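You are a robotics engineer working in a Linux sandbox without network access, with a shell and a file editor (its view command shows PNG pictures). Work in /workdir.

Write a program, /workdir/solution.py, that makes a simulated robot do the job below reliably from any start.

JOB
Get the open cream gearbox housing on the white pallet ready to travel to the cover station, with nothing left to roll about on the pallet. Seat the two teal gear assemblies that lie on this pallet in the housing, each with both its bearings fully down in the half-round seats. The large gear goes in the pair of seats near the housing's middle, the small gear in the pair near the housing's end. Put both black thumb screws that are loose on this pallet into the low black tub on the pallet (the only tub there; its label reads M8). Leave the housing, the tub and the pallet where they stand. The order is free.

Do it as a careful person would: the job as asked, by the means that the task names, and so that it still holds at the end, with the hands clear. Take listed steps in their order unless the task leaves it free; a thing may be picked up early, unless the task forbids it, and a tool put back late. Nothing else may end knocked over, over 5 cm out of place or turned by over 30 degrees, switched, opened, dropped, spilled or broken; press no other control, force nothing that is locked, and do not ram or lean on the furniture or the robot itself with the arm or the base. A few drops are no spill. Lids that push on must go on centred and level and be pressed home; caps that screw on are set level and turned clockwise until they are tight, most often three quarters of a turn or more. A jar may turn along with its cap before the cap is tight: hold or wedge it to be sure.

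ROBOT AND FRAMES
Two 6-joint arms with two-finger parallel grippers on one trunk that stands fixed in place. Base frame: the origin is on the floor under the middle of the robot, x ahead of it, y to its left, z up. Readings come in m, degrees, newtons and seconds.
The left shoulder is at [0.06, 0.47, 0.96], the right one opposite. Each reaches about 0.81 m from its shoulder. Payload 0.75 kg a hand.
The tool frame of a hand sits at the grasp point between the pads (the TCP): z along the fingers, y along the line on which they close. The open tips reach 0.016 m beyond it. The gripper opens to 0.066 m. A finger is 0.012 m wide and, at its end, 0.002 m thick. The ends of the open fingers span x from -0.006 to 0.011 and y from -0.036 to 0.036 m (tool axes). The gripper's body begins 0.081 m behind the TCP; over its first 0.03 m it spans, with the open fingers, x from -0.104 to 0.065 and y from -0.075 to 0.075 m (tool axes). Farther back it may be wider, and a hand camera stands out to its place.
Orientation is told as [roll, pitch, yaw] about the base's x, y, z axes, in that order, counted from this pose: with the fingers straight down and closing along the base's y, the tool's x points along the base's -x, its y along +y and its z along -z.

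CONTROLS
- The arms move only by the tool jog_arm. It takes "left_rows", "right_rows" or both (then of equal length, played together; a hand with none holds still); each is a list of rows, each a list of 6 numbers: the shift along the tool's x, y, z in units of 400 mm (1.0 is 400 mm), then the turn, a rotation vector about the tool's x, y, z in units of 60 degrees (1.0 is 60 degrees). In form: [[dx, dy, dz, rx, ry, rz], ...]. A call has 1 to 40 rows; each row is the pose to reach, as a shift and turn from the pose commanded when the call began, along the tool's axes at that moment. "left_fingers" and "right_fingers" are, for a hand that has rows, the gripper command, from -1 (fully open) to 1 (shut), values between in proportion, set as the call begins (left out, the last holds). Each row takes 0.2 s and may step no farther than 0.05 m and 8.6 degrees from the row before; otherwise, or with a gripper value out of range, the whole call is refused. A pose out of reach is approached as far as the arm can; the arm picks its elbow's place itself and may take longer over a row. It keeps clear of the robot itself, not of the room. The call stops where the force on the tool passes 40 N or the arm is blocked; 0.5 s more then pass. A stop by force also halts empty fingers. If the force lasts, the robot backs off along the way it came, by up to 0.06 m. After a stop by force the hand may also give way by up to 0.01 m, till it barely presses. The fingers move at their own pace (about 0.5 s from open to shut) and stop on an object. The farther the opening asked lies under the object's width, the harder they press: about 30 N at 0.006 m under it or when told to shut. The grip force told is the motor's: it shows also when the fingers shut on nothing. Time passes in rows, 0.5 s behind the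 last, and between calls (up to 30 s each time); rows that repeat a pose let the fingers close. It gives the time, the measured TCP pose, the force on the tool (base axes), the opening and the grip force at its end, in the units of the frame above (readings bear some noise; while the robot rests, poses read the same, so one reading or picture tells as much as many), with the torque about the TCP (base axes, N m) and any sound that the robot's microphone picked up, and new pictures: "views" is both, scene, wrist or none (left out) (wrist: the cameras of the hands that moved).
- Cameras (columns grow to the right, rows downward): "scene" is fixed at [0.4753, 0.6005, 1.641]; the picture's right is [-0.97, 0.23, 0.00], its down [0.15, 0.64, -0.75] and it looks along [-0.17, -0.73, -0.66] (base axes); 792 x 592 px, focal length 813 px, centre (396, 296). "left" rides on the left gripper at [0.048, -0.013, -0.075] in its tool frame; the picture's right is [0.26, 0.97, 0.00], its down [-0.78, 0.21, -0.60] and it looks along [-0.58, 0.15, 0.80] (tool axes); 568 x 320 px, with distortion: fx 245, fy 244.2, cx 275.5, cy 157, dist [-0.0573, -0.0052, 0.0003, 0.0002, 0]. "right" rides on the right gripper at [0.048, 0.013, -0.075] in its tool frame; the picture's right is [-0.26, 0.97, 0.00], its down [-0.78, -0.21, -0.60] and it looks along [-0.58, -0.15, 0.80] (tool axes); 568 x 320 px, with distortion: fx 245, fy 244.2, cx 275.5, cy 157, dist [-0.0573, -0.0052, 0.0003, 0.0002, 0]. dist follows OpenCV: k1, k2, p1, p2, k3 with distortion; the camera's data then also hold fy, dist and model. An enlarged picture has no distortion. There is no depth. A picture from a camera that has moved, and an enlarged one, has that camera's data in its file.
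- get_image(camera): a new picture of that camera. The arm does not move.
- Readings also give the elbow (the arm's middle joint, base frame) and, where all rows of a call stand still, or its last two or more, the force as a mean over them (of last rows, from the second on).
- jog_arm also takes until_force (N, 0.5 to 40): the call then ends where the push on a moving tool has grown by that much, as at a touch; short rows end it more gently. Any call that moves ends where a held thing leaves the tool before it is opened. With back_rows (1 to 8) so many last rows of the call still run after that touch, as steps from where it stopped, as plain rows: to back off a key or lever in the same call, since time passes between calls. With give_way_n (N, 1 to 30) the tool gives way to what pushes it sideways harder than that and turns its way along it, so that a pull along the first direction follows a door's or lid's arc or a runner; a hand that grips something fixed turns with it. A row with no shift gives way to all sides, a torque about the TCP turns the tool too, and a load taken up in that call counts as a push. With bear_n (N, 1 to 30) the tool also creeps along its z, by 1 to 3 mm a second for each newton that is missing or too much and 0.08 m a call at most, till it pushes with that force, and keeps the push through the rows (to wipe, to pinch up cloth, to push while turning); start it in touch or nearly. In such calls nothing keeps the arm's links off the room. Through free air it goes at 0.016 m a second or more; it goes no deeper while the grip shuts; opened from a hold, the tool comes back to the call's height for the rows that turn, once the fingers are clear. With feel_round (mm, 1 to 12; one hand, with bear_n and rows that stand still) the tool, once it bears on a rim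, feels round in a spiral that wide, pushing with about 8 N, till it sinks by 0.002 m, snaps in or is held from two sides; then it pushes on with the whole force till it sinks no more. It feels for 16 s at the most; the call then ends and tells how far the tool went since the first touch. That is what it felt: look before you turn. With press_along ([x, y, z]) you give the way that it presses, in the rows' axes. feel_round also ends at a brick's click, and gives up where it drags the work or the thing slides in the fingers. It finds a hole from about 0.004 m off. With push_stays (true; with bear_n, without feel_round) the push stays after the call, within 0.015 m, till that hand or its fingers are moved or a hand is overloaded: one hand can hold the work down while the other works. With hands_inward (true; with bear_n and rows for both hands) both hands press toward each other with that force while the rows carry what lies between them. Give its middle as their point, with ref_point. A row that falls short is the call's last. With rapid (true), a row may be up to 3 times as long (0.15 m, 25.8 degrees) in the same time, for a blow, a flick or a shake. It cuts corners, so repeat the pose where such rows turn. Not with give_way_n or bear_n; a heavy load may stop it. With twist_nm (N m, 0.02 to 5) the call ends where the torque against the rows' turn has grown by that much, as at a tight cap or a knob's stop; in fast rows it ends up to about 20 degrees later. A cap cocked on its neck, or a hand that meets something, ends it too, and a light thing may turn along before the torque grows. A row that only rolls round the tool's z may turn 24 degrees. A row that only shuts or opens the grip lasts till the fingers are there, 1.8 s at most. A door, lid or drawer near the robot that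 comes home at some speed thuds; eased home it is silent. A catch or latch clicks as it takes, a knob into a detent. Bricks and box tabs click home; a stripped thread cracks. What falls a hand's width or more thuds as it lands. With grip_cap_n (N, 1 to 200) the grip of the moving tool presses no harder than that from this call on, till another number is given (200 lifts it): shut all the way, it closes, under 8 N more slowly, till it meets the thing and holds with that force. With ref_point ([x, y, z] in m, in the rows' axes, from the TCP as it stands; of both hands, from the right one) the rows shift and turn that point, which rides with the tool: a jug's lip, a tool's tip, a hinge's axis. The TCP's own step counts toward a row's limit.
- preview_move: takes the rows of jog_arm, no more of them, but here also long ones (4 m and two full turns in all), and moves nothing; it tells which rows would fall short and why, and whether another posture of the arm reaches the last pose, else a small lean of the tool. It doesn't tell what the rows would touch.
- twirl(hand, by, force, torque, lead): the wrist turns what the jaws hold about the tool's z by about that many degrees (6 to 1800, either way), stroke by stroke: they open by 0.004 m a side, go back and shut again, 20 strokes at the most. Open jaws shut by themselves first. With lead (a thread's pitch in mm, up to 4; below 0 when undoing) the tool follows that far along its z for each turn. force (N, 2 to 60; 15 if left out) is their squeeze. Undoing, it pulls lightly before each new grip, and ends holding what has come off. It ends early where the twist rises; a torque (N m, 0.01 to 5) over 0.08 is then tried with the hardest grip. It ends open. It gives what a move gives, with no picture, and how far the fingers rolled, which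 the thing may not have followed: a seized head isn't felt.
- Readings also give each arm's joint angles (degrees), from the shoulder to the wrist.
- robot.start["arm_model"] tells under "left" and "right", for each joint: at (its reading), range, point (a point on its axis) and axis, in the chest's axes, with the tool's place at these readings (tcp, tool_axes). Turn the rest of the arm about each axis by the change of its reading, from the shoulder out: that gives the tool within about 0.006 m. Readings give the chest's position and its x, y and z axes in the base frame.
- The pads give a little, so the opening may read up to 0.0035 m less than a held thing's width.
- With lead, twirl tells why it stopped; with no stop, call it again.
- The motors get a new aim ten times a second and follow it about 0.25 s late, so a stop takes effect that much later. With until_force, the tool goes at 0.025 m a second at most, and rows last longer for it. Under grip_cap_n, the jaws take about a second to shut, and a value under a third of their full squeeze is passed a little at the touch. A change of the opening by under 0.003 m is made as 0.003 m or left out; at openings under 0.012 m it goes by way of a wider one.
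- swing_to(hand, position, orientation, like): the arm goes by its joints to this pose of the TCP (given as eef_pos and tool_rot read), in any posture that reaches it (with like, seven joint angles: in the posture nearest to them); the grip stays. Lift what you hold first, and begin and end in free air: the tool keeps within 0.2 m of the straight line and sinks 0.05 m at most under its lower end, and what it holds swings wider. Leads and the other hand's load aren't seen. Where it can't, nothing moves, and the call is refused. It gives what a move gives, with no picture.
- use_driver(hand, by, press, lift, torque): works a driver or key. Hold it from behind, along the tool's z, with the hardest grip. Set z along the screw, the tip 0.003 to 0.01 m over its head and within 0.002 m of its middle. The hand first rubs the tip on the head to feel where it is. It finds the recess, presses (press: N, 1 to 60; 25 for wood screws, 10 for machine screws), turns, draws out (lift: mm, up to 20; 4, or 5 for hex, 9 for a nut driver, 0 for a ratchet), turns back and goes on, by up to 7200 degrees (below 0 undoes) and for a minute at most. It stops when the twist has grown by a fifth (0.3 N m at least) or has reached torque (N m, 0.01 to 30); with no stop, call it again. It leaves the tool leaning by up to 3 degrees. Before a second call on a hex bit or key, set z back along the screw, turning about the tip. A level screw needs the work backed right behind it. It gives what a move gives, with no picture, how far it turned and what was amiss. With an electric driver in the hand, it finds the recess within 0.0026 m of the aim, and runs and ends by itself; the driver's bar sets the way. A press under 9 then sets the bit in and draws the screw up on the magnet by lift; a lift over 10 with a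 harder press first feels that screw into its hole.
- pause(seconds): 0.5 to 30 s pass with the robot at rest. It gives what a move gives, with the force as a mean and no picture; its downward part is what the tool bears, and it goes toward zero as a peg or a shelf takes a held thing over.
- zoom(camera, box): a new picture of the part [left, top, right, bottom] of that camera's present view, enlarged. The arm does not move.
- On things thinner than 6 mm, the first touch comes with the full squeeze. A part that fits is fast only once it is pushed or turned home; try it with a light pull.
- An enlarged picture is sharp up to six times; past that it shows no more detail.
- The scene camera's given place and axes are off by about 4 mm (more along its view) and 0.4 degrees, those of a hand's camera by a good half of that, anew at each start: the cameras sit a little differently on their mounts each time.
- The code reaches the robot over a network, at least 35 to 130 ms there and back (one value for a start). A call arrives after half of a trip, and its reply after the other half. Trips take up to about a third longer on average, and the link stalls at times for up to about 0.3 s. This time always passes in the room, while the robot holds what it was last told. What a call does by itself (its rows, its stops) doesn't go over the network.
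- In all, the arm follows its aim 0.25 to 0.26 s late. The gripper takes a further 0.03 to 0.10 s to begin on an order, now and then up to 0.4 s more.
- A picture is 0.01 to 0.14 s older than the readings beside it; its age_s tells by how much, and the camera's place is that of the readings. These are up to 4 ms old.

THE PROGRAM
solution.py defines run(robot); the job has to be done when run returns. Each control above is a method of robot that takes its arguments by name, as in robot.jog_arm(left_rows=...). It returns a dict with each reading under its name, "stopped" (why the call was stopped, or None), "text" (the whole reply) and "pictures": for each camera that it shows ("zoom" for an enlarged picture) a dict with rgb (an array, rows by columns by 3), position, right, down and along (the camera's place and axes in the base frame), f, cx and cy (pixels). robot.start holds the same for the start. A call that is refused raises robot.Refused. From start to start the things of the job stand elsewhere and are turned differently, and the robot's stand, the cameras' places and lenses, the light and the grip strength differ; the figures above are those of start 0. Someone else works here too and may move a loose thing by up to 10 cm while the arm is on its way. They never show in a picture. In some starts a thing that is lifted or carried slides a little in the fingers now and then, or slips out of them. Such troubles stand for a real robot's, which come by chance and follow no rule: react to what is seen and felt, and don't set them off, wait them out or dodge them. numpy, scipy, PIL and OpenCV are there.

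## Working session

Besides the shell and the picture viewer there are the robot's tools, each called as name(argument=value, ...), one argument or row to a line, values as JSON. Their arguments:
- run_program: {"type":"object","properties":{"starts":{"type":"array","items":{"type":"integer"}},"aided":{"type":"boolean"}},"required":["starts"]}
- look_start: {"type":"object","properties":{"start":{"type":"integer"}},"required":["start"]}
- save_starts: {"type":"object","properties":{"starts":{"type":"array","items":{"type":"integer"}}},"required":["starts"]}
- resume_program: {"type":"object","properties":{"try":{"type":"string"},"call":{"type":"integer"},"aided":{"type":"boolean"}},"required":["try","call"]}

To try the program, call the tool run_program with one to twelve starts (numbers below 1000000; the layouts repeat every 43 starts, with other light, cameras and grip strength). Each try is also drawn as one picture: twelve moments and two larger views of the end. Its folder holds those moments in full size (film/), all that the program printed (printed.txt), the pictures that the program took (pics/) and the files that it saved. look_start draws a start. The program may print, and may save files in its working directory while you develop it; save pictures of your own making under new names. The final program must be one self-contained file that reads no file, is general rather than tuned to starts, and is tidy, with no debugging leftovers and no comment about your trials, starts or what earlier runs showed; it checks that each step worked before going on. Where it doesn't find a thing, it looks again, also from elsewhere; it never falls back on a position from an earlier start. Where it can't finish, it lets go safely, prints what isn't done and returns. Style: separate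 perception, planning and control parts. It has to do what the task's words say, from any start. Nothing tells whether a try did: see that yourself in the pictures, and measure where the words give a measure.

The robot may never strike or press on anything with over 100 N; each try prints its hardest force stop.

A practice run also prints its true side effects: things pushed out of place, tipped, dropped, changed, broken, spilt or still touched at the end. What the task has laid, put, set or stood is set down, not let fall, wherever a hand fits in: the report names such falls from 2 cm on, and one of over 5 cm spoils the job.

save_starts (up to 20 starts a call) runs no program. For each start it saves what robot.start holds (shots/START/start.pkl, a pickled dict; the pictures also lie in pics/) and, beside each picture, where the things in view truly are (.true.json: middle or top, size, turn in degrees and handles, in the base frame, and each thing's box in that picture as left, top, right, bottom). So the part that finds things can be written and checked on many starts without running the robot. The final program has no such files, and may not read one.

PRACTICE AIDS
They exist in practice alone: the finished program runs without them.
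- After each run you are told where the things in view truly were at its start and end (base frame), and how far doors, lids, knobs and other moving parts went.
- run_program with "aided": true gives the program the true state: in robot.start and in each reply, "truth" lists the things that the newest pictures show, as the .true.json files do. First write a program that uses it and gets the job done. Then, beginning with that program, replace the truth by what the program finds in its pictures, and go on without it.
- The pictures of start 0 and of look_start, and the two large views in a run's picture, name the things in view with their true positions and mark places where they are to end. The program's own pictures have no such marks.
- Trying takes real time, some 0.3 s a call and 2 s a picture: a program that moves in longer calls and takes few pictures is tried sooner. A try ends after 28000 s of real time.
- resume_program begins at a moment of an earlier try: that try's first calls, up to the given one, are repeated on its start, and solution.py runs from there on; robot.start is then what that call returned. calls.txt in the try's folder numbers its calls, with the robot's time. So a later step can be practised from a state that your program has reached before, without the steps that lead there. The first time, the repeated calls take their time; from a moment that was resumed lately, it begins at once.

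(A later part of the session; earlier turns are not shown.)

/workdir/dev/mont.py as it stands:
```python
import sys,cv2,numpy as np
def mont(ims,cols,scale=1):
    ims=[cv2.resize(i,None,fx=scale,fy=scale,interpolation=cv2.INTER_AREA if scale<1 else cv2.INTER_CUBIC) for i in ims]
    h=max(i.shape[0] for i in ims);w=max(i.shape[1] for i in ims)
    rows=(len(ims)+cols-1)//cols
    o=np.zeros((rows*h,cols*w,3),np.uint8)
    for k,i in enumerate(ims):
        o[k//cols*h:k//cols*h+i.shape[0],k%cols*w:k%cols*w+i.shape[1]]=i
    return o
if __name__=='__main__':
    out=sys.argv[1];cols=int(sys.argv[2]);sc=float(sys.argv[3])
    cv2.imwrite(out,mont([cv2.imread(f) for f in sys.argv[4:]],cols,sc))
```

```bash
cd /workdir && cat src/c_perception.py
```

```text
# ======================================================================================
# Perception
# ======================================================================================

def camera_pose(picture):
    """The reported pose of a picture's camera: x right, y down, z along the view."""
    return pose_of(picture["position"], axes_from(np.array(picture["along"]), np.array(picture["down"])))


class Camera:
    """A pinhole camera at a pose."""

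    def __init__(self, pose, focal, centre, size):
        self.pose, self.focal, self.centre, self.size = pose, focal, np.array(centre), np.array(size)

    def at(self, pose):
        return Camera(pose, self.focal, self.centre, self.size)

    @property
    def eye(self):
        return self.pose[:3, 3]

    def project(self, points):
        local = (points - self.eye) @ self.pose[:3, :3]
        return self.centre + self.focal * local[..., :2] / np.maximum(local[..., 2:], 1e-3)

    def ray(self, pixels):
        flat = (np.asarray(pixels, float) - self.centre) / self.focal
        return unit(np.concatenate([flat, np.ones_like(flat[..., :1])], axis=-1) @ self.pose[:3, :3].T)

    def on_level(self, pixels, height):
        ray = self.ray(pixels)
        return self.eye + ray * (height - self.eye[2]) / np.minimum(ray[..., 2:], -1e-3)

    def inside(self, pixels, margin=3):
        return np.all((pixels >= margin) & (pixels <= self.size - 1 - margin), axis=-1)


class View(Camera):
    """An undistorted picture, with its camera."""
    BINS = 16

    def __init__(self, rgb, pose, focal, centre):
        super().__init__(pose, focal, centre, rgb.shape[1::-1])
        self.rgb = rgb
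        red, green, blue = cv2.split(cv2.GaussianBlur(self.rgb.astype(np.float32), (0, 0), 0.8))
        self.light = 0.4 * red + 0.4 * green + 0.2 * blue
        self.teal = np.clip((np.minimum(green, 1.25 * blue) - red) / (green + red + 25), 0, 0.35)
        level = cv2.GaussianBlur(self.light, (0, 0), 6) + 40
        self.gradients = [(cv2.Sobel(channel, cv2.CV_32F, 1, 0) / 8 * gain, cv2.Sobel(channel, cv2.CV_32F, 0, 1) / 8 * gain)
                          for channel, gain in ((self.light, 1 / level), (self.teal, 2.5))]
        self._responses = {}
        self.offset, self.carrier, self.place = None, self.pose, np.eye(4)

    @staticmethod
    def of(picture):
        return View(picture["rgb"], camera_pose(picture), picture["f"], (picture["cx"] - 0.5, picture["cy"] - 0.5))

    def plumb(self, middle, half, step):
        """The square round a point as seen from the same eye looking straight down, a pixel to a step on its level."""
        count = int(2 * half / step)
        camera = Camera(pose_of(self.eye, np.diag([1.0, -1.0, -1.0])), (self.eye - middle)[2] / step, (0, 0), (count, count))
        camera.centre = count / 2 - camera.project(middle)
        pixels = np.stack(np.meshgrid(range(count), range(count)), axis=-1)
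        source = self.project(camera.on_level(pixels, middle[2])).astype(np.float32)
        smooth = cv2.GaussianBlur(self.rgb, (0, 0), 0.3 * step * self.focal / norm(self.eye - middle))
        return View(cv2.remap(smooth, source, None, cv2.INTER_LINEAR, borderValue=(90, 90, 90)), camera.pose, camera.focal, camera.centre)

    def mount(self, offset, carrier, place):
        """Put the camera at its place on a carrier whose reported pose is off by the offset."""
        self.offset, self.carrier, self.place = offset, carrier, place
        self.pose = offset.true(carrier) @ place
        return self

    @staticmethod
    def sample(image, pixels):
        pixels = np.asarray(pixels, np.float32)
        grid = pixels.reshape(len(pixels), -1, 2)
        return cv2.remap(image, grid, None, cv2.INTER_LINEAR, borderMode=cv2.BORDER_REPLICATE).reshape(pixels.shape[:-1])

    def shows(self, colour, points):
        """Which of the points appear in the colour: teal, dark or black."""
        pixels = self.project(points)
        if colour == "teal":
            return self.sample(self.teal, pixels) > 0.12
        return self.sample(self.light, pixels) < {"dark": 0.52, "black": 0.4}[colour] * np.percentile(self.light, 90)

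    def response(self, channel, direction, either_way, slack):
        """How well each pixel lies near an edge that rises in one of BINS directions."""
        key = (channel, direction % (self.BINS // 2) if either_way else direction, either_way, slack)
        if key not in self._responses:
            angle = 2 * np.pi * direction / self.BINS
            gx, gy = self.gradients[channel]
            size = np.hypot(gx, gy) + 1e-6
            agreement = (gx * np.float32(np.cos(angle)) + gy * np.float32(np.sin(angle))) / size
            agreement = np.abs(agreement) if either_way else np.maximum(agreement, 0)
            value = agreement ** 6 * size ** 2 / (size ** 2 + 0.015 ** 2)
            value = cv2.dilate(value, np.ones((2 * slack - 1,) * 2, np.uint8))
            self._responses[key] = cv2.GaussianBlur(value, (0, 0), 0.7 * slack)
        return self._responses[key]


def unobstructed(points, eye, bodies, margin):
    """Which points can be seen from the eye past the bodies, found by walking along each ray."""
    length = norm(eye - points)
    direction = (eye - points) / length[:, None]
    clear = np.ones(len(points), bool)
    for body in bodies:
        nearest = np.sum((body.position - points) * direction, axis=1)
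        miss = norm(points + direction * nearest[:, None] - body.position)
        rays = np.flatnonzero(clear & (miss < body.shape.radius + margin))
        walked = np.maximum(2 * MM, nearest[rays] - body.shape.radius)
        end = np.minimum(length[rays], nearest[rays] + body.shape.radius)
        for _ in range(45):
            going = walked < end
            rays, walked, end = rays[going], walked[going], end[going]
            if not len(rays):
                break
            room = body.distance(points[rays] + direction[rays] * walked[:, None])
            hit = room < margin
            clear[rays[hit]] = False
            walked = np.where(hit, np.inf, walked + np.maximum(room - margin, 1.5 * MM))
    return clear


def in_sight(camera, points, bodies):
    """Which points lie well within the camera's picture and behind none of the bodies."""
    seen = camera.inside(camera.project(points), 12)
    seen[seen] = unobstructed(points[seen], camera.eye, bodies, -0.15 * MM)
    return seen


def visible_edges(view, body, others, margin=1.5 * MM):
    """The body's edges that neither it nor the other bodies hide."""
    edges = body.shape.edges(apply(inverse(body.pose), view.eye))
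    points = apply(body.pose, edges.point)
    keep = unobstructed(points, view.eye, [body], -0.15 * MM)
    keep[keep] = unobstructed(points[keep], view.eye, others, margin)
    return edges[keep]


def project_edges(view, pose, edges):
    """Pixels of the edges, and their normals in the picture, pointing up the expected slope."""
    pixels = view.project(apply(pose, edges.point))
    tangent = unit(view.project(apply(pose, edges.point + 1e-4 * edges.tangent)) - pixels)
    inward = view.project(apply(pose, edges.point + 1e-4 * edges.inward)) - pixels
    normal = tangent[:, ::-1] * (1, -1)
    flip = np.where(np.sum(normal * inward, axis=1) < 0, -1, 1) * np.where(edges.sign < 0, -1, 1)
    return pixels, normal * flip[:, None]


def slide_edges(view, pose, edges, reach, slack=2):
    """How well the edges match when slid over the picture by up to reach pixels each way."""
    pixels, normal = project_edges(view, pose, edges)
    direction = np.round(np.arctan2(normal[:, 1], normal[:, 0]) / (2 * np.pi) * View.BINS).astype(int) % View.BINS
    total = np.zeros((2 * reach + 1,) * 2, np.float32)
    for (u, v), channel, way, sign in zip(np.round(pixels).astype(int), edges.channel, direction, edges.sign):
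        u0, u1 = max(u - reach, 0), min(u + reach + 1, view.size[0])
        v0, v1 = max(v - reach, 0), min(v + reach + 1, view.size[1])
        if u0 < u1 and v0 < v1:
            patch = view.response(channel, way, sign == 0, slack)[v0:v1, u0:u1]
            total[v0 - v + reach:v1 - v + reach, u0 - u + reach:u1 - u + reach] += patch if sign else 0.6 * patch
    total /= max(len(edges), 1)
    _, score, _, place = cv2.minMaxLoc(total)
    return score, np.array(place, float) - reach


def match_edges(view, pose, edges, reach):
    """For each edge point: how far along its normal the picture's edge lies, and how strong it is."""
    pixels, normal = project_edges(view, pose, edges)
    offsets = np.arange(-reach - 0.5, reach + 0.6, 0.5)
    spots = pixels[:, None] + offsets[None, :, None] * normal[:, None]
    slope = np.zeros(spots.shape[:2])
    for channel, (gx, gy) in enumerate(view.gradients):
        these = edges.channel == channel
        if these.any():
            x, y = view.sample(gx, spots[these]), view.sample(gy, spots[these])
            rise = x * normal[these, :1] + y * normal[these, 1:]
            slope[these] = rise * (rise / (np.hypot(x, y) + 1e-6)) ** 4
    slope = np.where(edges.sign[:, None] == 0, np.abs(slope), slope)
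    before, here, after = slope[:, :-2], slope[:, 1:-1], slope[:, 2:]
    strength = np.where((here >= before) & (here > after) & (here > 0.004), here / (np.abs(here) + 0.02), 0)
    best = np.argmax(strength * np.exp(-0.5 * (offsets[1:-1] / (0.7 * reach)) ** 2), axis=1)
    row = np.arange(len(best))
    before, here, after = before[row, best], here[row, best], after[row, best]
    fine = 0.25 * (before - after) / np.minimum(before - 2 * here + after, -1e-9)
    return pixels, normal, offsets[1:-1][best] + np.clip(fine, -0.5, 0.5), strength[row, best] * view.inside(pixels)


class Fit:
    """A fitted pose, with the share of the edges in view that match and their number."""
    DOUBTFUL = {HOUSING: 0.6, TUB: 0.56, LARGE_GEAR: 0.42, SMALL_GEAR: 0.42}  # glints hide many of a gear's edges

    def __init__(self, shape, pose, share=0.0, count=0, information=None):
        self.pose, self.share, self.count, self.information = pose, share, count, information
        self.evidence = count * (share - self.DOUBTFUL.get(shape, 0.5))


def fit_edges(view, body, others, covariance, prior=None):
    """Refine a body's pose on the picture's edges.

    covariance tells how far the pose may be from the prior: three shifts and three turns, base axes.
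    """
    pose, prior = body.pose, body.pose if prior is None else prior
    stiffness = np.linalg.inv(covariance)
    blur = 1.5 if body.shape is TUB else 1.0  # its rounded edges run into shadow
    for step, reach in enumerate(blur * np.array([5, 4, 3, 2.5, 2, 2, 1.5])):
        if step % 3 == 0:
            edges = visible_edges(view, Body(body.shape, pose), others)
            edges = edges[view.inside(view.project(apply(pose, edges.point)))]
            if len(edges) < 8:
                return Fit(body.shape, pose)
        pixels, normal, offset, strength = match_edges(view, pose, edges, reach)
        points = apply(pose, edges.point)
        pull = np.stack([np.sum((view.project(points + 1e-5 * axis) - pixels) * normal, axis=1) / 1e-5 for axis in (X, Y, Z)], axis=1)
        jacobian = np.hstack([pull, np.cross(points - pose[:3, 3], pull)])
        back, change = difference(pose, prior), np.zeros(6)
        for _ in range(4):
            weight = strength / (1 + ((offset - jacobian @ change) / (0.4 * reach)) ** 2) ** 2
            information = jacobian.T @ (weight[:, None] * jacobian) + stiffness
            change = np.linalg.solve(information, jacobian.T @ (weight * offset) + stiffness @ back)
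        pose = changed(pose, change)
    matched = (strength > 0.25) & (np.abs(offset - jacobian @ change) < blur * np.clip(0.6 * MM * norm(pull), 1.0, 1.6))
    return Fit(body.shape, pose, matched.mean(), int(matched.sum()), information - stiffness)


def fit_near(view, body, others, covariance, reach, spins=(0.0,), depths=(1.0,)):
    """Fit a body that may show up to reach pixels from where it is expected, and turned in the picture."""
    edges = visible_edges(view, body, others)
    edges = edges[view.inside(view.project(apply(body.pose, edges.point)), -reach)]
    if len(edges) < 8:
        return Fit(body.shape, body.pose)
    edges = edges[::1 + len(edges) // 220]
    pivot = apply(body.pose, edges.point.mean(axis=0))
    sight, tries = pivot - view.eye, []
    for spin, depth in itertools.product(spins, depths):
        pose = shifted(turned(body.pose, spin * unit(sight), pivot), (depth - 1) * sight)
        score, slide = slide_edges(view, pose, edges, reach)
        tries.append((score, turned(pose, turn_onto(sight, view.ray(view.project(pivot) + slide)), view.eye)))
    tries.sort(key=lambda t: -t[0])
    fits = [fit_edges(view, Body(body.shape, pose), others, covariance, body.pose) for _, pose in tries[:3]]
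    return max(fits, key=lambda fit: fit.share * fit.count)


def spread_of(shift, turn):
    """A covariance from standard deviations in mm and degrees, one for all axes or one for each."""
    return np.diag(np.concatenate([np.broadcast_to(shift, 3) * MM, np.broadcast_to(turn, 3) * DEG]) ** 2)


def fit_expected(view, body, others, covariance):
    """Fit a body within the room that the covariance leaves it; None if too little of it is in view."""
    edges = visible_edges(view, body, others)
    points = apply(body.pose, edges.point)
    points = points[view.inside(view.project(points))]
    if len(points) < 25:
        return None
    middle = points.mean(axis=0)
    sight, distance = unit(middle - view.eye), norm(middle - view.eye)
    carry = carry_over(middle - body.position)[:3]
    shift = carry @ covariance @ carry.T
    along = np.sqrt(sight @ shift @ sight)
    across = np.sqrt(max(np.trace(shift) - along ** 2, 0))
    spin = np.sqrt(sight @ covariance[3:, 3:] @ sight)
    size = view.focal * np.sqrt(np.mean(norm(points - middle) ** 2)) / distance

    def steps(deviation):
        count = min(int(2 * deviation * size / 5 + 0.5), 2)
        return np.arange(-count, count + 1) * 2 * deviation / (count + 0.5)

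    reach = int(np.clip(2.5 * view.focal * across / distance, 10, 70))
    return fit_near(view, body, others, covariance, reach, steps(spin), 1 + steps(along / distance))


def search(view, shape, poses, reach, others, covariance):
    """Slide a shape level from each of the poses, by up to reach; returns the best places with their fits, the clearest first."""
    step, places = min(shape.radius / 50, 2.5 * MM), poses[:, :3, 3]
    middle = (places.min(axis=0) + places.max(axis=0)) / 2
    plumb = view.plumb(middle, np.abs(places - middle).max() + reach + 2 * shape.radius, step)
    tries = []
    for pose in poses:
        edges = visible_edges(plumb, Body(shape, pose), [])
        score, slide = slide_edges(plumb, pose, edges[::1 + len(edges) // 150], int(reach / step))
        tries.append((score, pose_of(plumb.on_level(plumb.project(pose[:3, 3]) + slide, pose[2, 3]), pose[:3, :3])))
    bodies = []
    for _, pose in sorted(tries, key=lambda t: -t[0]):
        if len(bodies) < 8 and all(norm(pose[:3, 3] - body.position) > 8 * MM or pose[:3, 0] @ body.pose[:3, 0] < 0.95 for body in bodies):
            bodies.append(Body(shape, pose))
    return sorted(((body, fit_near(view, body, others, covariance, 6)) for body in bodies), key=lambda found: -found[1].evidence)


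def likely_poses(view, shape, rests, pallet, others, cell):
    """The resting poses, placed in each cell of the pallet where the view shows the shape's colour."""
    poses, spots = [], apply(pallet.pose, PALLET.spots(4 * MM, -8 * MM))
    for height in np.unique(rests[:, 2, 3]):
        spots[:, 2] = height
        likely = spots[view.shows(shape.colour, spots)]
        cells = np.unique(np.round(likely[in_sight(view, likely, others)] * (1, 1, 0) / cell), axis=0) * cell
        poses += [shifted(rest, place) for rest in rests[rests[:, 2, 3] == height] for place in cells]
    return np.array(poses)


def coloured(view, body, others):
    """Whether a good part of the body is in sight, and shows its colour."""
    points = apply(body.pose, body.shape.swatch)
    seen = in_sight(view, points, others)
    return seen.mean() > 0.35 and view.shows(body.shape.colour, points[seen]).mean() > 0.6


class Offset:
    """How far the true pose of the scene camera lies from the reported one."""
    PRIOR = spread_of(5, 0.5)

    def __init__(self):
        self.values = np.zeros(len(self.PRIOR))

    def basis(self, reported):
        """The shift and turn that each of the values stands for, as columns."""
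        return np.eye(6)

    def true(self, reported):
        return changed(reported, self.basis(reported) @ self.values)

    def reported(self, true):
        guess = true
        for _ in range(2 if true.ndim > 2 else 3):
            guess = changed(true, -self.basis(guess) @ self.values)
        return guess

    def nudge(self, change):
        self.values = self.values + change


class HandOffset(Offset):
    """The same for a hand: the errors of six joints, a shift fixed in the tool, and a rest in base axes."""
    PRIOR = block_diag(np.diag([1.0, 1.0, 1.0, 3.0, 3.0, 3.0]) ** 2 * DEG ** 2, np.eye(3) * (1.2 * MM) ** 2, spread_of(2.5, 0.2))

    def __init__(self, jacobian):
        super().__init__()
        self.jacobian = jacobian

    def basis(self, reported):
        basis = np.zeros(reported.shape[:-2] + (6, 15))
        basis[..., :6], basis[..., :3, 6:9], basis[..., 9:] = self.jacobian(reported), reported[..., :3, :3], np.eye(6)
        return basis

    @staticmethod
    def drift(distance, sag):
        """What the offset may change by when the hand moves this far and the joints sag by this angle."""
        return block_diag(np.diag([0, sag, sag, sag, sag, 0]) ** 2, np.zeros((3, 3)),
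                          spread_of(min(0.15 + 8 * distance, 1.2), min(0.03 + 1.5 * distance, 0.25)))


class Belief:
    """A Kalman filter over the poses of the things and the offsets of the cameras that see them."""

    def __init__(self):
        self.sizes, self.covariance = {}, np.zeros((0, 0))

    def slot(self, member):
        start = sum(itertools.islice(self.sizes.values(), list(self.sizes).index(member)))
        return slice(start, start + self.sizes[member])

    def add(self, member, covariance):
        self.sizes[member] = len(covariance)
        self.covariance = block_diag(self.covariance, covariance)

    def remove(self, member):
        slot = self.slot(member)
        self.covariance = np.delete(np.delete(self.covariance, slot, 0), slot, 1)
        del self.sizes[member]

    def loosen(self, members, covariance):
        """Allow for one unknown change that these members share."""
        for a, b in itertools.product(members, repeat=2):
            self.covariance[self.slot(a), self.slot(b)] += covariance

    def _sighting(self, view, body):
        """How the pose in which the view shows the body depends on the members, and its covariance."""
        model = np.zeros((6, len(self.covariance)))
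        model[:, self.slot(body)] = np.eye(6)
        model[:, self.slot(view.offset)] = -carry_over(body.position - view.carrier[:3, 3]) @ view.offset.basis(view.carrier)
        return model, model @ self.covariance @ model.T + spread_of(0.4, 0.25)

    def expected(self, view, body):
        return self._sighting(view, body)[1]

    def update(self, view, body, fit):
        model, expected = self._sighting(view, body)
        gain = self.covariance @ model.T @ np.linalg.inv(expected)
        left = np.linalg.inv(np.linalg.inv(expected) + fit.information)
        change = gain @ difference(body.pose, fit.pose)
        self.covariance -= gain @ (expected - left) @ gain.T
        for member in self.sizes:
            member.nudge(change[self.slot(member)])
        view.mount(view.offset, view.carrier, view.place)


def convincing(fit, body, covariance):
    """Whether a fit rests on enough matching edges, and lies within the room that the covariance leaves."""
    if fit is None or fit.evidence < 8:
        return False
    change = difference(body.pose, fit.pose)
    return change @ np.linalg.solve(covariance, change) < 30


def fit_held(view, held, tool, screens):
    """The pose of a held thing, which may have slid in the fingers or, if heavy, swung round; None if it does not show."""
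    swings = np.array([0, 25, -25, 50, -50, 75, -75] if held.shape.mass else []) * DEG
    swung = [Body(held.shape, turned(held.pose, swing * tool[:3, 1], apply(tool, TIPS - 4 * MM * Z))) for swing in swings]
    for guesses, spread in (([held], spread_of(3, 4)), (swung, spread_of(5, 10))):
        fits = [(fit_expected(view, guess, screens, spread), guess) for guess in guesses]
        fits = [fit for fit, guess in fits if convincing(fit, guess, spread)]
        if fits:
            return max(fits, key=lambda fit: fit.evidence).pose
    return None


class World:
    """The pallet and the things on it, as far as they are known."""
    WORKSPACE = np.array([0.52, 0.05, 0.0])  # the middle of the ground that the arms share
    RESTING = spread_of((30, 30, 0.6), (0.3, 0.3, 5))  # how far a thing may be from the usual resting pose it is found in

    def __init__(self):
        self.belief, self.pallet, self.things = Belief(), None, []
        self.doubted = set()  # things that may no longer be where they were
        self.screws_in_tub = 0
        self.mirages = []  # places where a screw was made out from afar, but not from near by

    def add(self, body, covariance):
        self.things.append(body)
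        self.belief.add(body, covariance)

    def remove(self, body):
        self.things.remove(body)
        self.doubted.discard(body)
        self.belief.remove(body)

    def all(self, shape):
        return [body for body in self.things if body.shape is shape]

    def one(self, shape):
        return next(iter(self.all(shape)), None)

    def others(self, body):
        return [other for other in self.things if other is not body]

    def missing(self):
        """The shapes of the things that are not accounted for."""
        shapes = [shape for shape in (HOUSING, TUB, *GEARS) if self.one(shape) in self.doubted | {None}]
        return [PALLET] * (self.pallet is None) + shapes + [SCREW] * (2 - self.screws_in_tub - len(self.all(SCREW)))

    def stir(self):
        """Allow for a push having rolled the pallet along its track, and shifted the things on it."""
        self.belief.loosen(self.things, spread_of((0.5, 4, 0), 0))
        for body in self.things:
            self.belief.loosen([body], spread_of((1, 1, 0), (0, 0, 0.5)))

    def observe(self, view, screens):
        """Learn from the things that the view shows about where they are expected, the clearest first; returns them."""
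        seen, pending = [], self.things
        while True:
            spreads = {body: self.belief.expected(view, body) for body in pending}
            fits = {body: fit_expected(view, body, screens + self.others(body), spreads[body]) for body in pending}
            good = [body for body in pending if convincing(fits[body], body, spreads[body])]
            if not good:
                self.doubted -= set(seen)
                return seen
            seen.append(max(good, key=lambda body: fits[body].evidence))
            self.belief.update(view, seen[-1], fits[seen[-1]])
            pending = [body for body in pending if fits[body] and body not in seen]

    def regain(self, view, screens):
        """If the view shows the housing clearly, but not where expected, doubt the camera's offset and the pallet's place."""
        def fit():
            return fit_expected(view, housing, screens + self.others(housing), self.belief.expected(view, housing))

        housing, covariance = self.one(HOUSING), self.belief.covariance.copy()
        near = housing and fit()
        if near and near.share < 0.55:
            self.belief.loosen([view.offset], view.offset.PRIOR)
            self.belief.loosen(self.things, spread_of((0, 10, 0), 0))
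            far = fit()
            if far.share > 0.75 and far.count > 45:
                self.mirages = []
            else:
                self.belief.covariance = covariance

    def plausible(self, view, body, others):
        """Whether a loose thing would be on the pallet, in a free place that shows its colour."""
        if body.shape is SCREW and (sum(norm(body.position - place) < 12 * MM for place in self.mirages) > 1
                                    or any(TUB.contains(apply(inverse(tub.pose), body.position)) for tub in self.all(TUB))):
            return False
        swatch = apply(body.pose, body.shape.swatch)
        return (PALLET.beyond(apply(inverse(self.pallet.pose), body.position)) < 2 * MM and coloured(view, body, others)
                and all(other.distance(swatch).min() > -5 * MM for other in others))

    def find(self, view, screens, shape, fallen=False):
        """Search the view for one more screw, or for the one thing of another shape."""
        former = None if shape is SCREW else self.one(shape)
        others, spread = screens + self.others(former), spread_of((30, 30, shape.odd_spread), 10) if fallen else self.RESTING
        if shape is HOUSING:
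            poses, reach = shifted(shape.rests, self.WORKSPACE), 0.3
        else:
            cell = min(shape.radius, 60 * MM)
            poses, reach = likely_poses(view, shape, shape.odd_rests if fallen else shape.rests, self.pallet, others, cell), 0.6 * cell
        for body, fit in search(view, shape, poses, reach, others, spread + spread_of(4, 0.6)) if len(poses) else []:
            clear = fit.share > shape.least_share and fit.count > shape.least_count
            if clear and (shape is HOUSING or self.plausible(view, Body(shape, fit.pose), others)):
                if former:
                    self.remove(former)
                    former.pose, body = body.pose, former
                self.add(body, spread)
                self.belief.update(view, body, fit_edges(view, Body(shape, fit.pose), others, self.belief.expected(view, body), body.pose))
                return True
        return False

    def find_pallet(self, view, screens):
        """Search the view for the pallet that the housing stands on."""
        poses = shifted(PALLET.rests, self.one(HOUSING).position * (1, 1, 0))
        _, fit = search(view, PALLET, poses, 0.17, screens + self.things, spread_of((10, 10, 5), (0.5, 0.5, 2)))[0]
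        if fit.share > 0.6 and fit.count > 80:
            self.pallet = Body(PALLET, flat_pose(fit.pose[:3, 3] * (1, 1, 0) + PALLET_TOP * Z, yaw_of(fit.pose)))

    def locate(self, view, screens):
        """Search the view for the housing and for the pallet, as far as they are missing."""
        if HOUSING in self.missing():
            self.find(view, screens, HOUSING)
        if self.pallet is None and self.one(HOUSING):
            self.find_pallet(view, screens)

    def survey(self, view, screens, fallen):
        """Search the view for everything that is missing; if told so, also for what may have fallen."""
        self.locate(view, screens)
        for shape in self.missing() if self.pallet else ():
            if shape is not HOUSING and not self.find(view, screens, shape) and fallen and shape is not TUB:
                self.find(view, screens, shape, fallen)
```

```bash
cd /workdir && cat dev/log.py; for s in 14 6 9; do echo "== $s"; cat runs/023_start$s/printed.txt | head -20; done
```

```text
# ---------------- dev logging
import pickle, time
np.set_printoptions(precision=1,suppress=True,linewidth=200)
S6=np.array([1000]*3+[1/DEG]*3); REC=[]; MOVES=[]; ST={'n':0,'truth':{},'t':0,'calls':0,'pic':0}
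def P(*a):
    with open('log.txt','a') as f: print(*a,file=f)
_print=print
def print(*a,**k):
    _print(*a,**k)
    if 'file' not in k: P('!!',*a)
def _wrap(cls,name,after=None,before=None):
    f=getattr(cls,name)
    def g(self,*a,**k):
        b=before(self,*a,**k) if before else None
        r=f(self,*a,**k)
        if after: after(self,r,b,*a,**k)
        return r
    setattr(cls,name,g)
def _rd(self,r,b,reply):
    ST['t']=reply['time_s']; ST['reply']=reply; ST['calls']+=1
    if reply.get('stopped'): P('  STOP',reply['stopped'][11:18],reply['stopped'][31:90].replace('the force on the tool passed its limit','force')[:30],'spare %.0f'%(1000*self.arm.spare(self.tool)) if hasattr(self,'reported') else ''); open('stop.txt','a').write(reply['text']+'\n\n')
    if ST['t']>1000: raise RuntimeError('dev time cap')
_wrap(Hand,'_read',_rd)
def _mv(self,r,b,poses,opening):
    MOVES.append((self.name,b[0],self.arm.offset.reported(poses[-1]),self.reported,b[1],self.aim,self.friction.learnt.copy(),len(poses),self.load and self.load.shape.name,r,np.append(ST['reply'][self.name+'_ft_force'],ST['reply'][self.name+'_torque'])))
    P('  mv%3d'%len(poses),'miss',-self.miss(poses[-1])*1000,'%.1fdeg'%(norm(difference(self.tool,poses[-1])[3:])/DEG),'|F|%2.0f'%norm(np.array(ST['reply'][self.name+'_ft_force'])),'sp%.0f'%(1000*self.arm.spare(self.tool)),'gap %.1f'%(self.gap*1000))
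_wrap(Hand,'_follow',_mv,lambda self,*a:(self.reported,self.aim))
def _st(self,r,b,goal,tol,*a):
    if min(tol)<3: P('  settled',-self.miss(goal)*1000,tol)
_wrap(Hand,'settle',_st)
def _vw(self,r,b): ST['view']=r; ST['fits']=[]
_wrap(Hand,'view',_vw)
_conv=convincing
def convincing(fit,body,cov):
    r=_conv(fit,body,cov)
    if fit is not None and 'fits' in ST: ST['fits'].append((body,fit,r,difference(body.pose,fit.pose)))
    return r
def annotate(v,bodies,screens,text,scale=1.5):
    im=cv2.resize(v.rgb[...,::-1],None,fx=scale,fy=scale)
    for b in bodies:
        e=visible_edges(v,b,screens+[o for o in bodies if o is not b])
        if len(e):
            px,n,off,st=match_edges(v,b.pose,e,2)
            for p,o,t in zip(px,off,st):
                if abs(p).max()<5000: cv2.circle(im,tuple(int(x) for x in ((p+.5)*scale-.5)*16),16,(0,200,0) if t>.25 and abs(o)<1 else (0,0,255),-1,cv2.LINE_AA,4)
    cv2.putText(im,'%d %s'%(ST['n'],text),(4,18),0,.6,(0,255,255),2); cv2.imwrite('v%02d.jpg'%ST['n'],im); ST['n']+=1
def _lk(self,seen,b,hand,*a,**k):
    v=ST['view']; last={}
    for body,fit,ok,d in ST['fits']:
        key=body if body in self.world.things else 'load'
        if key!='load' or key not in last or (ok,fit.evidence)>(last[key][2],last[key][1].evidence): last[key]=(body,fit,ok,d)
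        ST['swung']=sum(b not in self.world.things for b,*_ in ST['fits'])>1
    msg=' | '.join('%s%s%s %.2f/%d %s'%('' if ok else '-','*'*(key=='load')*(1+ST['swung']),body.shape.name[:5],fit.share,fit.count,d[:3]*1000) for key,(body,fit,ok,d) in last.items())
    tr=''
    if hand.load and hand.load.shape in GEARS and ST.get('truth'):
        T={x.shape:x for x in _bodies(ST['truth'])}
        if HOUSING in T: ST['H']=T[HOUSING]
        if hand.load.shape in T and 'H' in ST: tr='err %s'%((apply(inverse(self.world.one(HOUSING).pose),hand.held.position)-apply(inverse(T.get(HOUSING,ST['H']).pose),T[hand.load.shape].position))*1000)
    P('look',ST['n'],'t%.0f'%ST['t'],msg,' off',difference(hand.reported,hand.tool)*S6,tr,'%.1fs'%(time.process_time()-b))
    REC.append(dict(n=ST['n'],hand=hand.name,reported=hand.reported,gap=hand.gap,offset=hand.arm.offset.values.copy(),cov=self.world.belief.covariance[self.world.belief.slot(hand.arm.offset)][:,self.world.belief.slot(hand.arm.offset)],
        load=hand.load and (hand.load.shape.name,hand.load.pose),things=[(t.shape.name,t.pose,t in seen) for t in self.world.things],cam=v.pose,rgb=cv2.imencode('.png',v.rgb)[1],focal=v.focal,centre=v.centre))
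    annotate(v,self.world.things+([hand.held] if hand.load else []),Bulk(hand.gap).screens(hand.tool),ST.get('step',''))
_wrap(Job,'look',_lk,lambda *a,**k:time.process_time())
def _step(name):
    def f(self,hand,what,*a):
        ST['step']=name+' '+(hand.load or what).shape.name; P('==',ST['step'],hand.name,'t%.0f'%ST['t'])
    _wrap(Job,name,None,f)
for _n in('take','put','set_down','put_back'): _step(_n)
def _pr(self,g,b,hand,place,*a):
    P('  rest %.1f'%g.cost,hand.arm.attitude(g.tool)[3:]/DEG,(g.tool@g.hold)[:3,3]*1000,'sp%.0f'%(1000*hand.arm.spare(g.tool)),place.misses(hand.held).ravel()*1000 if isinstance(place,Berth) else '')
_wrap(Job,'plan_rest',_pr)
def _hl(self,r,b,body,aside=.005,above=.004):
    m=self.misses(body)
    if abs(m).max()<.04 and aside<.02: P('  bearings',body.shape.name[:5],m.ravel()*1000,r)
_wrap(Berth,'holds',_hl)
def _fd(self,r,b,view,screens,shape,fallen=False):
    R=ST.pop('found',[]); P('find',shape.name,'fallen'*fallen,r,' '.join('%.2f/%d'%(f.share,f.count) for _,f in R[:3]),self.things[-1].position*1000 if r else '','%.1fs'%(time.process_time()-b))
_wrap(World,'find',_fd,lambda *a,**k:time.process_time())
_search=search
def search(*a):
    ST['found']=_search(*a); return ST['found']
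def _sv(self,r,b): ST['scene']=r; ST['fits']=[]
_wrap(Job,'scene_view',_sv)
def _scene_log(self):
    v=ST.pop('scene',None)
    if v is None: return
    last={body:(fit,ok,d) for body,fit,ok,d in ST['fits']}
    P('scene',ST['n'],'t%.0f'%ST['t'],' | '.join('%s%s %.2f/%d %s'%('' if ok else '-',body.shape.name[:5],fit.share,fit.count,d[:3]*1000) for body,(fit,ok,d) in last.items()),'missing',[s.name for s in self.world.missing()])
    annotate(v,self.world.things+[self.world.pallet]*0,[],'scene',1)
_wrap(Job,'look_around',None,lambda self,*a:(_scene_log(self),ST.update(step='around')))
_wrap(Job,'take_stock',lambda self,r,b:_scene_log(self))
_run=run
def run(robot):
    z=robot.zoom
    def zoom(**k):
        r=z(**k); ST['truth']=r.get('truth'); return r
    robot.zoom=zoom
    try: _run(robot)
    finally:
        pickle.dump((REC,MOVES),open('rec.pkl','wb')); P('end t%.0f calls %d cpu %.0f'%(ST['t'],ST['calls'],time.process_time()))
def _ca(self,r,b): P('  confirm',difference(b,self.reported)*S6,'lag',self.friction.lead/DEG,'t%.1f'%ST['t']); open('swing.txt','a').write(ST['reply']['text'][-300:]+'\n')
if hasattr(Hand,'confirm_aim'): _wrap(Hand,'confirm_aim',_ca,lambda self:self.reported)
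== 14
Setback: the thumb screw is not where it was.
Both gears are seated, and both screws are in the tub.
== 6
Setback: the thumb screw is not where it was.
Both gears are seated, and both screws are in the tub.
== 9
Setback: the thumb screw is not where it was.
Both gears are seated, and both screws are in the tub.
```

```bash
cd /workdir && for s in 14 6 9; do echo "== $s"; grep -v '^  mv\|^  settled\|^  confirm' runs/023_start$s/log.txt | cut -c1-210 | grep -B9 -A5 '^!! Setback'; done
```

```text
== 14
find thumb screw  False 0.94/16 0.61/48 1.00/9  0.8s
find thumb screw fallen False 0.78/32 0.87/13 0.53/28  3.8s
scene 10 t121 housi 0.98/566 [ 0.6  0.3 -0.1] | tub 0.83/189 [-1.1  0.  -0.5] | large 0.61/202 [ 0.1 -0.1  0.3] | small 0.69/174 [ 0.1 -0.1 -0.1] | thumb 0.92/80 [ 0.1  0.1 -0.1] missing []
== take thumb screw right t121
look 11 t143 housi 0.97/273 [-0.9 -0.9  1.7] | small 0.83/237 [ 0.2 -0.2  0.6]  off [3.1 2.  1.9 0.6 0.1 0.6]  0.3s
look 12 t146 small 0.69/42 [0.3 0.4 0.4] | thumb 1.00/69 [ 0.5  0.7 -1.3]  off [2.3 2.5 1.8 0.5 0.5 0.6]  0.2s
look 13 t150 small 0.72/41 [0.2 0.1 0.3] | -thumb 0.00/0 [-0.2 -0.  -0. ]  off [2.4 2.4 1.6 0.5 0.4 0.5]  0.2s
find thumb screw  False 0.00/0 0.00/0 0.42/16  0.2s
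find thumb screw fallen False 0.68/39 0.60/53 0.65/15  0.9s
!! Setback: the thumb screw is not where it was.
find thumb screw  False 0.94/16 0.79/15 0.54/43  0.8s
find thumb screw fallen False 0.76/64 0.00/0 0.00/0  3.5s
find thumb screw  False 0.94/16 0.79/15 0.54/43  0.7s
find thumb screw fallen False 0.76/64 0.00/0 0.00/0  3.6s
scene 14 t167 housi 0.97/563 [ 0.2  0.  -0. ] | tub 0.83/191 [-0.3  0.1 -0.3] | large 0.60/197 [ 0.  -0.   0.1] | small 0.68/173 [-0.  -0.1 -0.1] missing ['thumb screw']
== 6
  bearings large [-0.6  0.3  3.8 -0.6  0.   3.1] True
look 48 t323 housi 0.89/194 [ 0.3 -0.1  0. ] | tub 0.98/53 [0.  0.1 0.1] | small 0.76/120 [ 0.2 -0.1  0. ] | large 0.70/165 [-0.8 -0.8 -7. ]  off [-0.9  2.9  3.7 -2.4  4.4  3.2]  0.9s
look 49 t327 housi 0.93/310 [ 0.2 -0.9 -0.1] | tub 1.00/30 [ 0.  -0.4  0.1] | small 0.69/200 [ 0.2  0.1 -0. ] | large 0.68/169 [0.1 0.1 0.3]  off [-1.6  3.6  3.  -2.1  4.4  2.7]  0.5s
find thumb screw  False 0.00/0 0.00/0 0.00/0  0.6s
find thumb screw fallen False 0.68/57 0.68/57 0.62/52  3.0s
scene 50 t336 housi 0.94/316 [ 0.7  2.2 -0. ] | tub 0.94/148 [-1.2  0.5 -0. ] | thumb 0.72/58 [-0.6 -0.5  0.1] | small 0.57/142 [ 0.6 -0.   0. ] | large 0.70/169 [2.3 1.8 1.4] missing []
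== take thumb screw left t336
look 51 t350 housi 0.91/48 [ 0.8  0.1 -0.1] | tub 0.91/124 [-1.3 -1.9  2.2] | -thumb 0.38/18 [ 0.2 -0.6  0.8] | small 0.94/34 [-0.1 -0.2  0.9]  off [ 0.5  5.1  4.  -4.2  3.4  2.7]  0.5s
look 52 t354 tub 1.00/39 [0.2 0.  0. ] | -thumb 0.26/20 [-0.   4.9 -4.1]  off [ 0.8  6.3  4.4 -4.2  3.3  2.8]  0.2s
!! Setback: the thumb screw is not where it was.
find thumb screw  False 0.64/23 0.50/39 0.00/0  0.6s
find thumb screw fallen False 0.68/49 0.64/56 0.63/53  2.9s
scene 53 t365 housi 0.94/331 [-0.2 -0.2 -0. ] | tub 0.94/147 [-0.2  0.1  0. ] | small 0.55/138 [0.2 0.1 0. ] | large 0.73/177 [0.4 0.7 0.3] missing []
  bearings large [ 0.3  1.7 -2.5  0.3  1.6 -1.6] True
  bearings small [ 0.8  0.4 -0.5  0.8  0.1 -0.4] True
== 9
find thumb screw  False 0.63/24 0.88/7 0.56/33  0.8s
find thumb screw fallen False 0.68/56 0.67/54 0.66/55  3.3s
scene 10 t126 housi 0.98/546 [ 0.1  0.3 -0.3] | tub 0.76/157 [-0.3 -0.5  0.6] | large 0.75/256 [-0.2 -0.1 -0. ] | small 0.80/231 [ 0.1 -0.1 -0.1] | thumb 1.00/27 [0.6 0.8 0.1] missing []
== take thumb screw right t126
look 11 t146 housi 0.99/378 [-0.4  0.1  0.9] | small 0.80/101 [0.1 0.2 0.5] | thumb 0.87/47 [-1.2  0.4 -0.1]  off [ 5.3 -4.  -0.6 -2.8 -0.8 -1. ]  0.4s
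look 12 t150 housi 1.00/76 [-0.3  1.4  0.3] | thumb 0.94/51 [ 0.5  0.7 -0.4]  off [ 6.7 -3.6  0.4 -2.6 -1.3 -0.7]  0.2s
look 13 t152 housi 0.92/48 [ 0.1  0.2 -0.2] | -thumb 0.06/3 [0.1 0.5 0. ]  off [ 6.4 -3.7  0.5 -2.7 -1.3 -0.5]  0.2s
find thumb screw  False 0.67/36 0.00/0 0.41/24  0.4s
find thumb screw fallen True 0.85/76 0.84/74 0.83/74 [ 313.9 -132.6  928.8] 1.2s
!! Setback: the thumb screw is not where it was.
find thumb screw  False 0.61/20 0.64/9 0.52/42  0.8s
find thumb screw fallen False 0.70/58 0.67/55 0.61/51  3.3s
scene 14 t167 housi 0.98/549 [-0.2  0.1 -0.2] | tub 0.77/158 [-0.  -0.2  0.4] | large 0.77/261 [ 0.1  0.  -0. ] | small 0.83/239 [ 0.1 -0.2 -0. ] | -thumb 0.56/47 [-0.4  0.8  0.5] missing []
== take thumb screw right t167
look 15 t187 housi 0.96/388 [ 0.3 -1.5 -0.1] | small 0.93/52 [ 0.2  0.1 -0.4]  off [ 2.8 -4.1 -1.9 -3.  -0.1 -0.8]  0.3s
```

```bash
cd /workdir && python dev/mont.py /tmp/m.png 3 0.7 runs/023_start9/v11.jpg runs/023_start9/v12.jpg runs/023_start9/v13.jpg runs/023_start14/v11.jpg runs/023_start14/v12.jpg runs/023_start14/v13.jpg runs/023_start6/v50.jpg runs/023_start6/v51.jpg runs/023_start6/v52.jpg; for s in 9 14; do grep -A22 '^look 11 ' runs/023_start$s/log.txt | cut -c1-200; echo; done
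```

```text
look 11 t146 housi 0.99/378 [-0.4  0.1  0.9] | small 0.80/101 [0.1 0.2 0.5] | thumb 0.87/47 [-1.2  0.4 -0.1]  off [ 5.3 -4.  -0.6 -2.8 -0.8 -1. ]  0.4s
  mv  7 miss [-0.3  4.8  0.1] 0.7deg |F|14 sp139 gap 44.2
look 12 t150 housi 1.00/76 [-0.3  1.4  0.3] | thumb 0.94/51 [ 0.5  0.7 -0.4]  off [ 6.7 -3.6  0.4 -2.6 -1.3 -0.7]  0.2s
  mv  7 miss [-0.6  1.9  0.6] 0.3deg |F|11 sp153 gap 44.2
look 13 t152 housi 0.92/48 [ 0.1  0.2 -0.2] | -thumb 0.06/3 [0.1 0.5 0. ]  off [ 6.4 -3.7  0.5 -2.7 -1.3 -0.5]  0.2s
find thumb screw  False 0.67/36 0.00/0 0.41/24  0.4s
find thumb screw fallen True 0.85/76 0.84/74 0.83/74 [ 313.9 -132.6  928.8] 1.2s
!! Setback: the thumb screw is not where it was.
  mv  5 miss [-1.3  0.  -0.7] 0.6deg |F| 8 sp136 gap 44.2
  mv 28 miss [-0.5  1.3 -0. ] 0.4deg |F|11 sp184 gap 44.2
  confirm [-0.2 -0.3  0.2  0.   0.   0. ] lag [-0.2 -0.  -0.6 -0.  -0.  -0. ] t167.4
find thumb screw  False 0.61/20 0.64/9 0.52/42  0.8s
find thumb screw fallen False 0.70/58 0.67/55 0.61/51  3.3s
scene 14 t167 housi 0.98/549 [-0.2  0.1 -0.2] | tub 0.77/158 [-0.  -0.2  0.4] | large 0.77/261 [ 0.1  0.  -0. ] | small 0.83/239 [ 0.1 -0.2 -0. ] | -thumb 0.56/47 [-0.4  0.8  0.5] missing []
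== take thumb screw right t167
  mv 31 miss [-0.3 -1.9  2.4] 0.4deg |F|10 sp66 gap 44.2
look 15 t187 housi 0.96/388 [ 0.3 -1.5 -0.1] | small 0.93/52 [ 0.2  0.1 -0.4]  off [ 2.8 -4.1 -1.9 -3.  -0.1 -0.8]  0.3s
  mv 10 miss [-0.7  0.3 -5. ] 1.0deg |F| 8 sp189 gap 60.3
look 16 t191 housi 0.95/53 [-0.1  0.7  0.2] | thumb 0.95/86 [-0.5  1.7 -1.3]  off [ 4.5 -4.2 -0.3 -2.9 -0.7 -0.3]  0.3s
  mv  8 miss [-0.9 -0.1  0.7] 0.1deg |F|12 sp186 gap 60.3
look 17 t194 housi 0.90/36 [ 0.2  0.6 -0.4] | thumb 0.90/82 [-0.3  0.3 -0.4]  off [ 3.  -4.8 -0.7 -3.  -0.4  0. ]  0.3s
  mv  4 miss [-0.9  0.1 -0.9] 0.7deg |F| 7 sp193 gap 60.3
  mv  1 miss [-1.1  1.4  0.7] 0.1deg |F|11 sp197 gap 60.3

look 11 t143 housi 0.97/273 [-0.9 -0.9  1.7] | small 0.83/237 [ 0.2 -0.2  0.6]  off [3.1 2.  1.9 0.6 0.1 0.6]  0.3s
  mv  9 miss [-1.3 -0.   4.3] 0.5deg |F| 8 sp68 gap 44.4
look 12 t146 small 0.69/42 [0.3 0.4 0.4] | thumb 1.00/69 [ 0.5  0.7 -1.3]  off [2.3 2.5 1.8 0.5 0.5 0.6]  0.2s
  mv  8 miss [0.1 1.3 0.2] 0.5deg |F|15 sp61 gap 44.4
look 13 t150 small 0.72/41 [0.2 0.1 0.3] | -thumb 0.00/0 [-0.2 -0.  -0. ]  off [2.4 2.4 1.6 0.5 0.4 0.5]  0.2s
find thumb screw  False 0.00/0 0.00/0 0.42/16  0.2s
find thumb screw fallen False 0.68/39 0.60/53 0.65/15  0.9s
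!! Setback: the thumb screw is not where it was.
  mv  6 miss [0.8 0.3 2. ] 0.5deg |F|10 sp46 gap 44.4
  mv 35 miss [-0.6 -1.2 -2.2] 0.4deg |F|15 sp187 gap 44.4
  confirm [ 0.  -0.1  0.2 -0.1 -0.1 -0.1] lag [-0.2 -0.2 -0.6 -0.   0.   0.3] t167.2
find thumb screw  False 0.94/16 0.79/15 0.54/43  0.8s
find thumb screw fallen False 0.76/64 0.00/0 0.00/0  3.5s
find thumb screw  False 0.94/16 0.79/15 0.54/43  0.7s
find thumb screw fallen False 0.76/64 0.00/0 0.00/0  3.6s
scene 14 t167 housi 0.97/563 [ 0.2  0.  -0. ] | tub 0.83/191 [-0.3  0.1 -0.3] | large 0.60/197 [ 0.  -0.   0.1] | small 0.68/173 [-0.  -0.1 -0.1] missing ['thumb screw']
  mv 26 miss [-1.5  2.7 -0.3] 0.4deg |F|17 sp96 gap 66.0
look 15 t188 housi 0.95/361 [-0.7  0.6 -1.6] | tub 0.98/119 [1.1 0.9 0.9] | large 0.60/72 [-0.2 -0.8 -0.3] | small 0.66/77 [ 0.1 -0.4 -0. ]  off [ 4.2 -7.9  3.2  0.3 -1.3 -4.4]  0.5s
find thumb screw  False 0.94/16 0.69/9 0.00/0  0.7s
find thumb screw fallen True 0.98/86 0.55/48 0.00/0 [310.1  68.9 925.2] 2.7s
  mv 26 miss [ 1.   1.6 -1.5] 0.6deg |F|11 sp188 gap 66.0
  confirm [-0.2  0.2  0.1  0.  -0.   0.1] lag [ 0.1 -0.4 -0.5 -0.   0.1 -0.2] t207.8
== take thumb screw right t208
```

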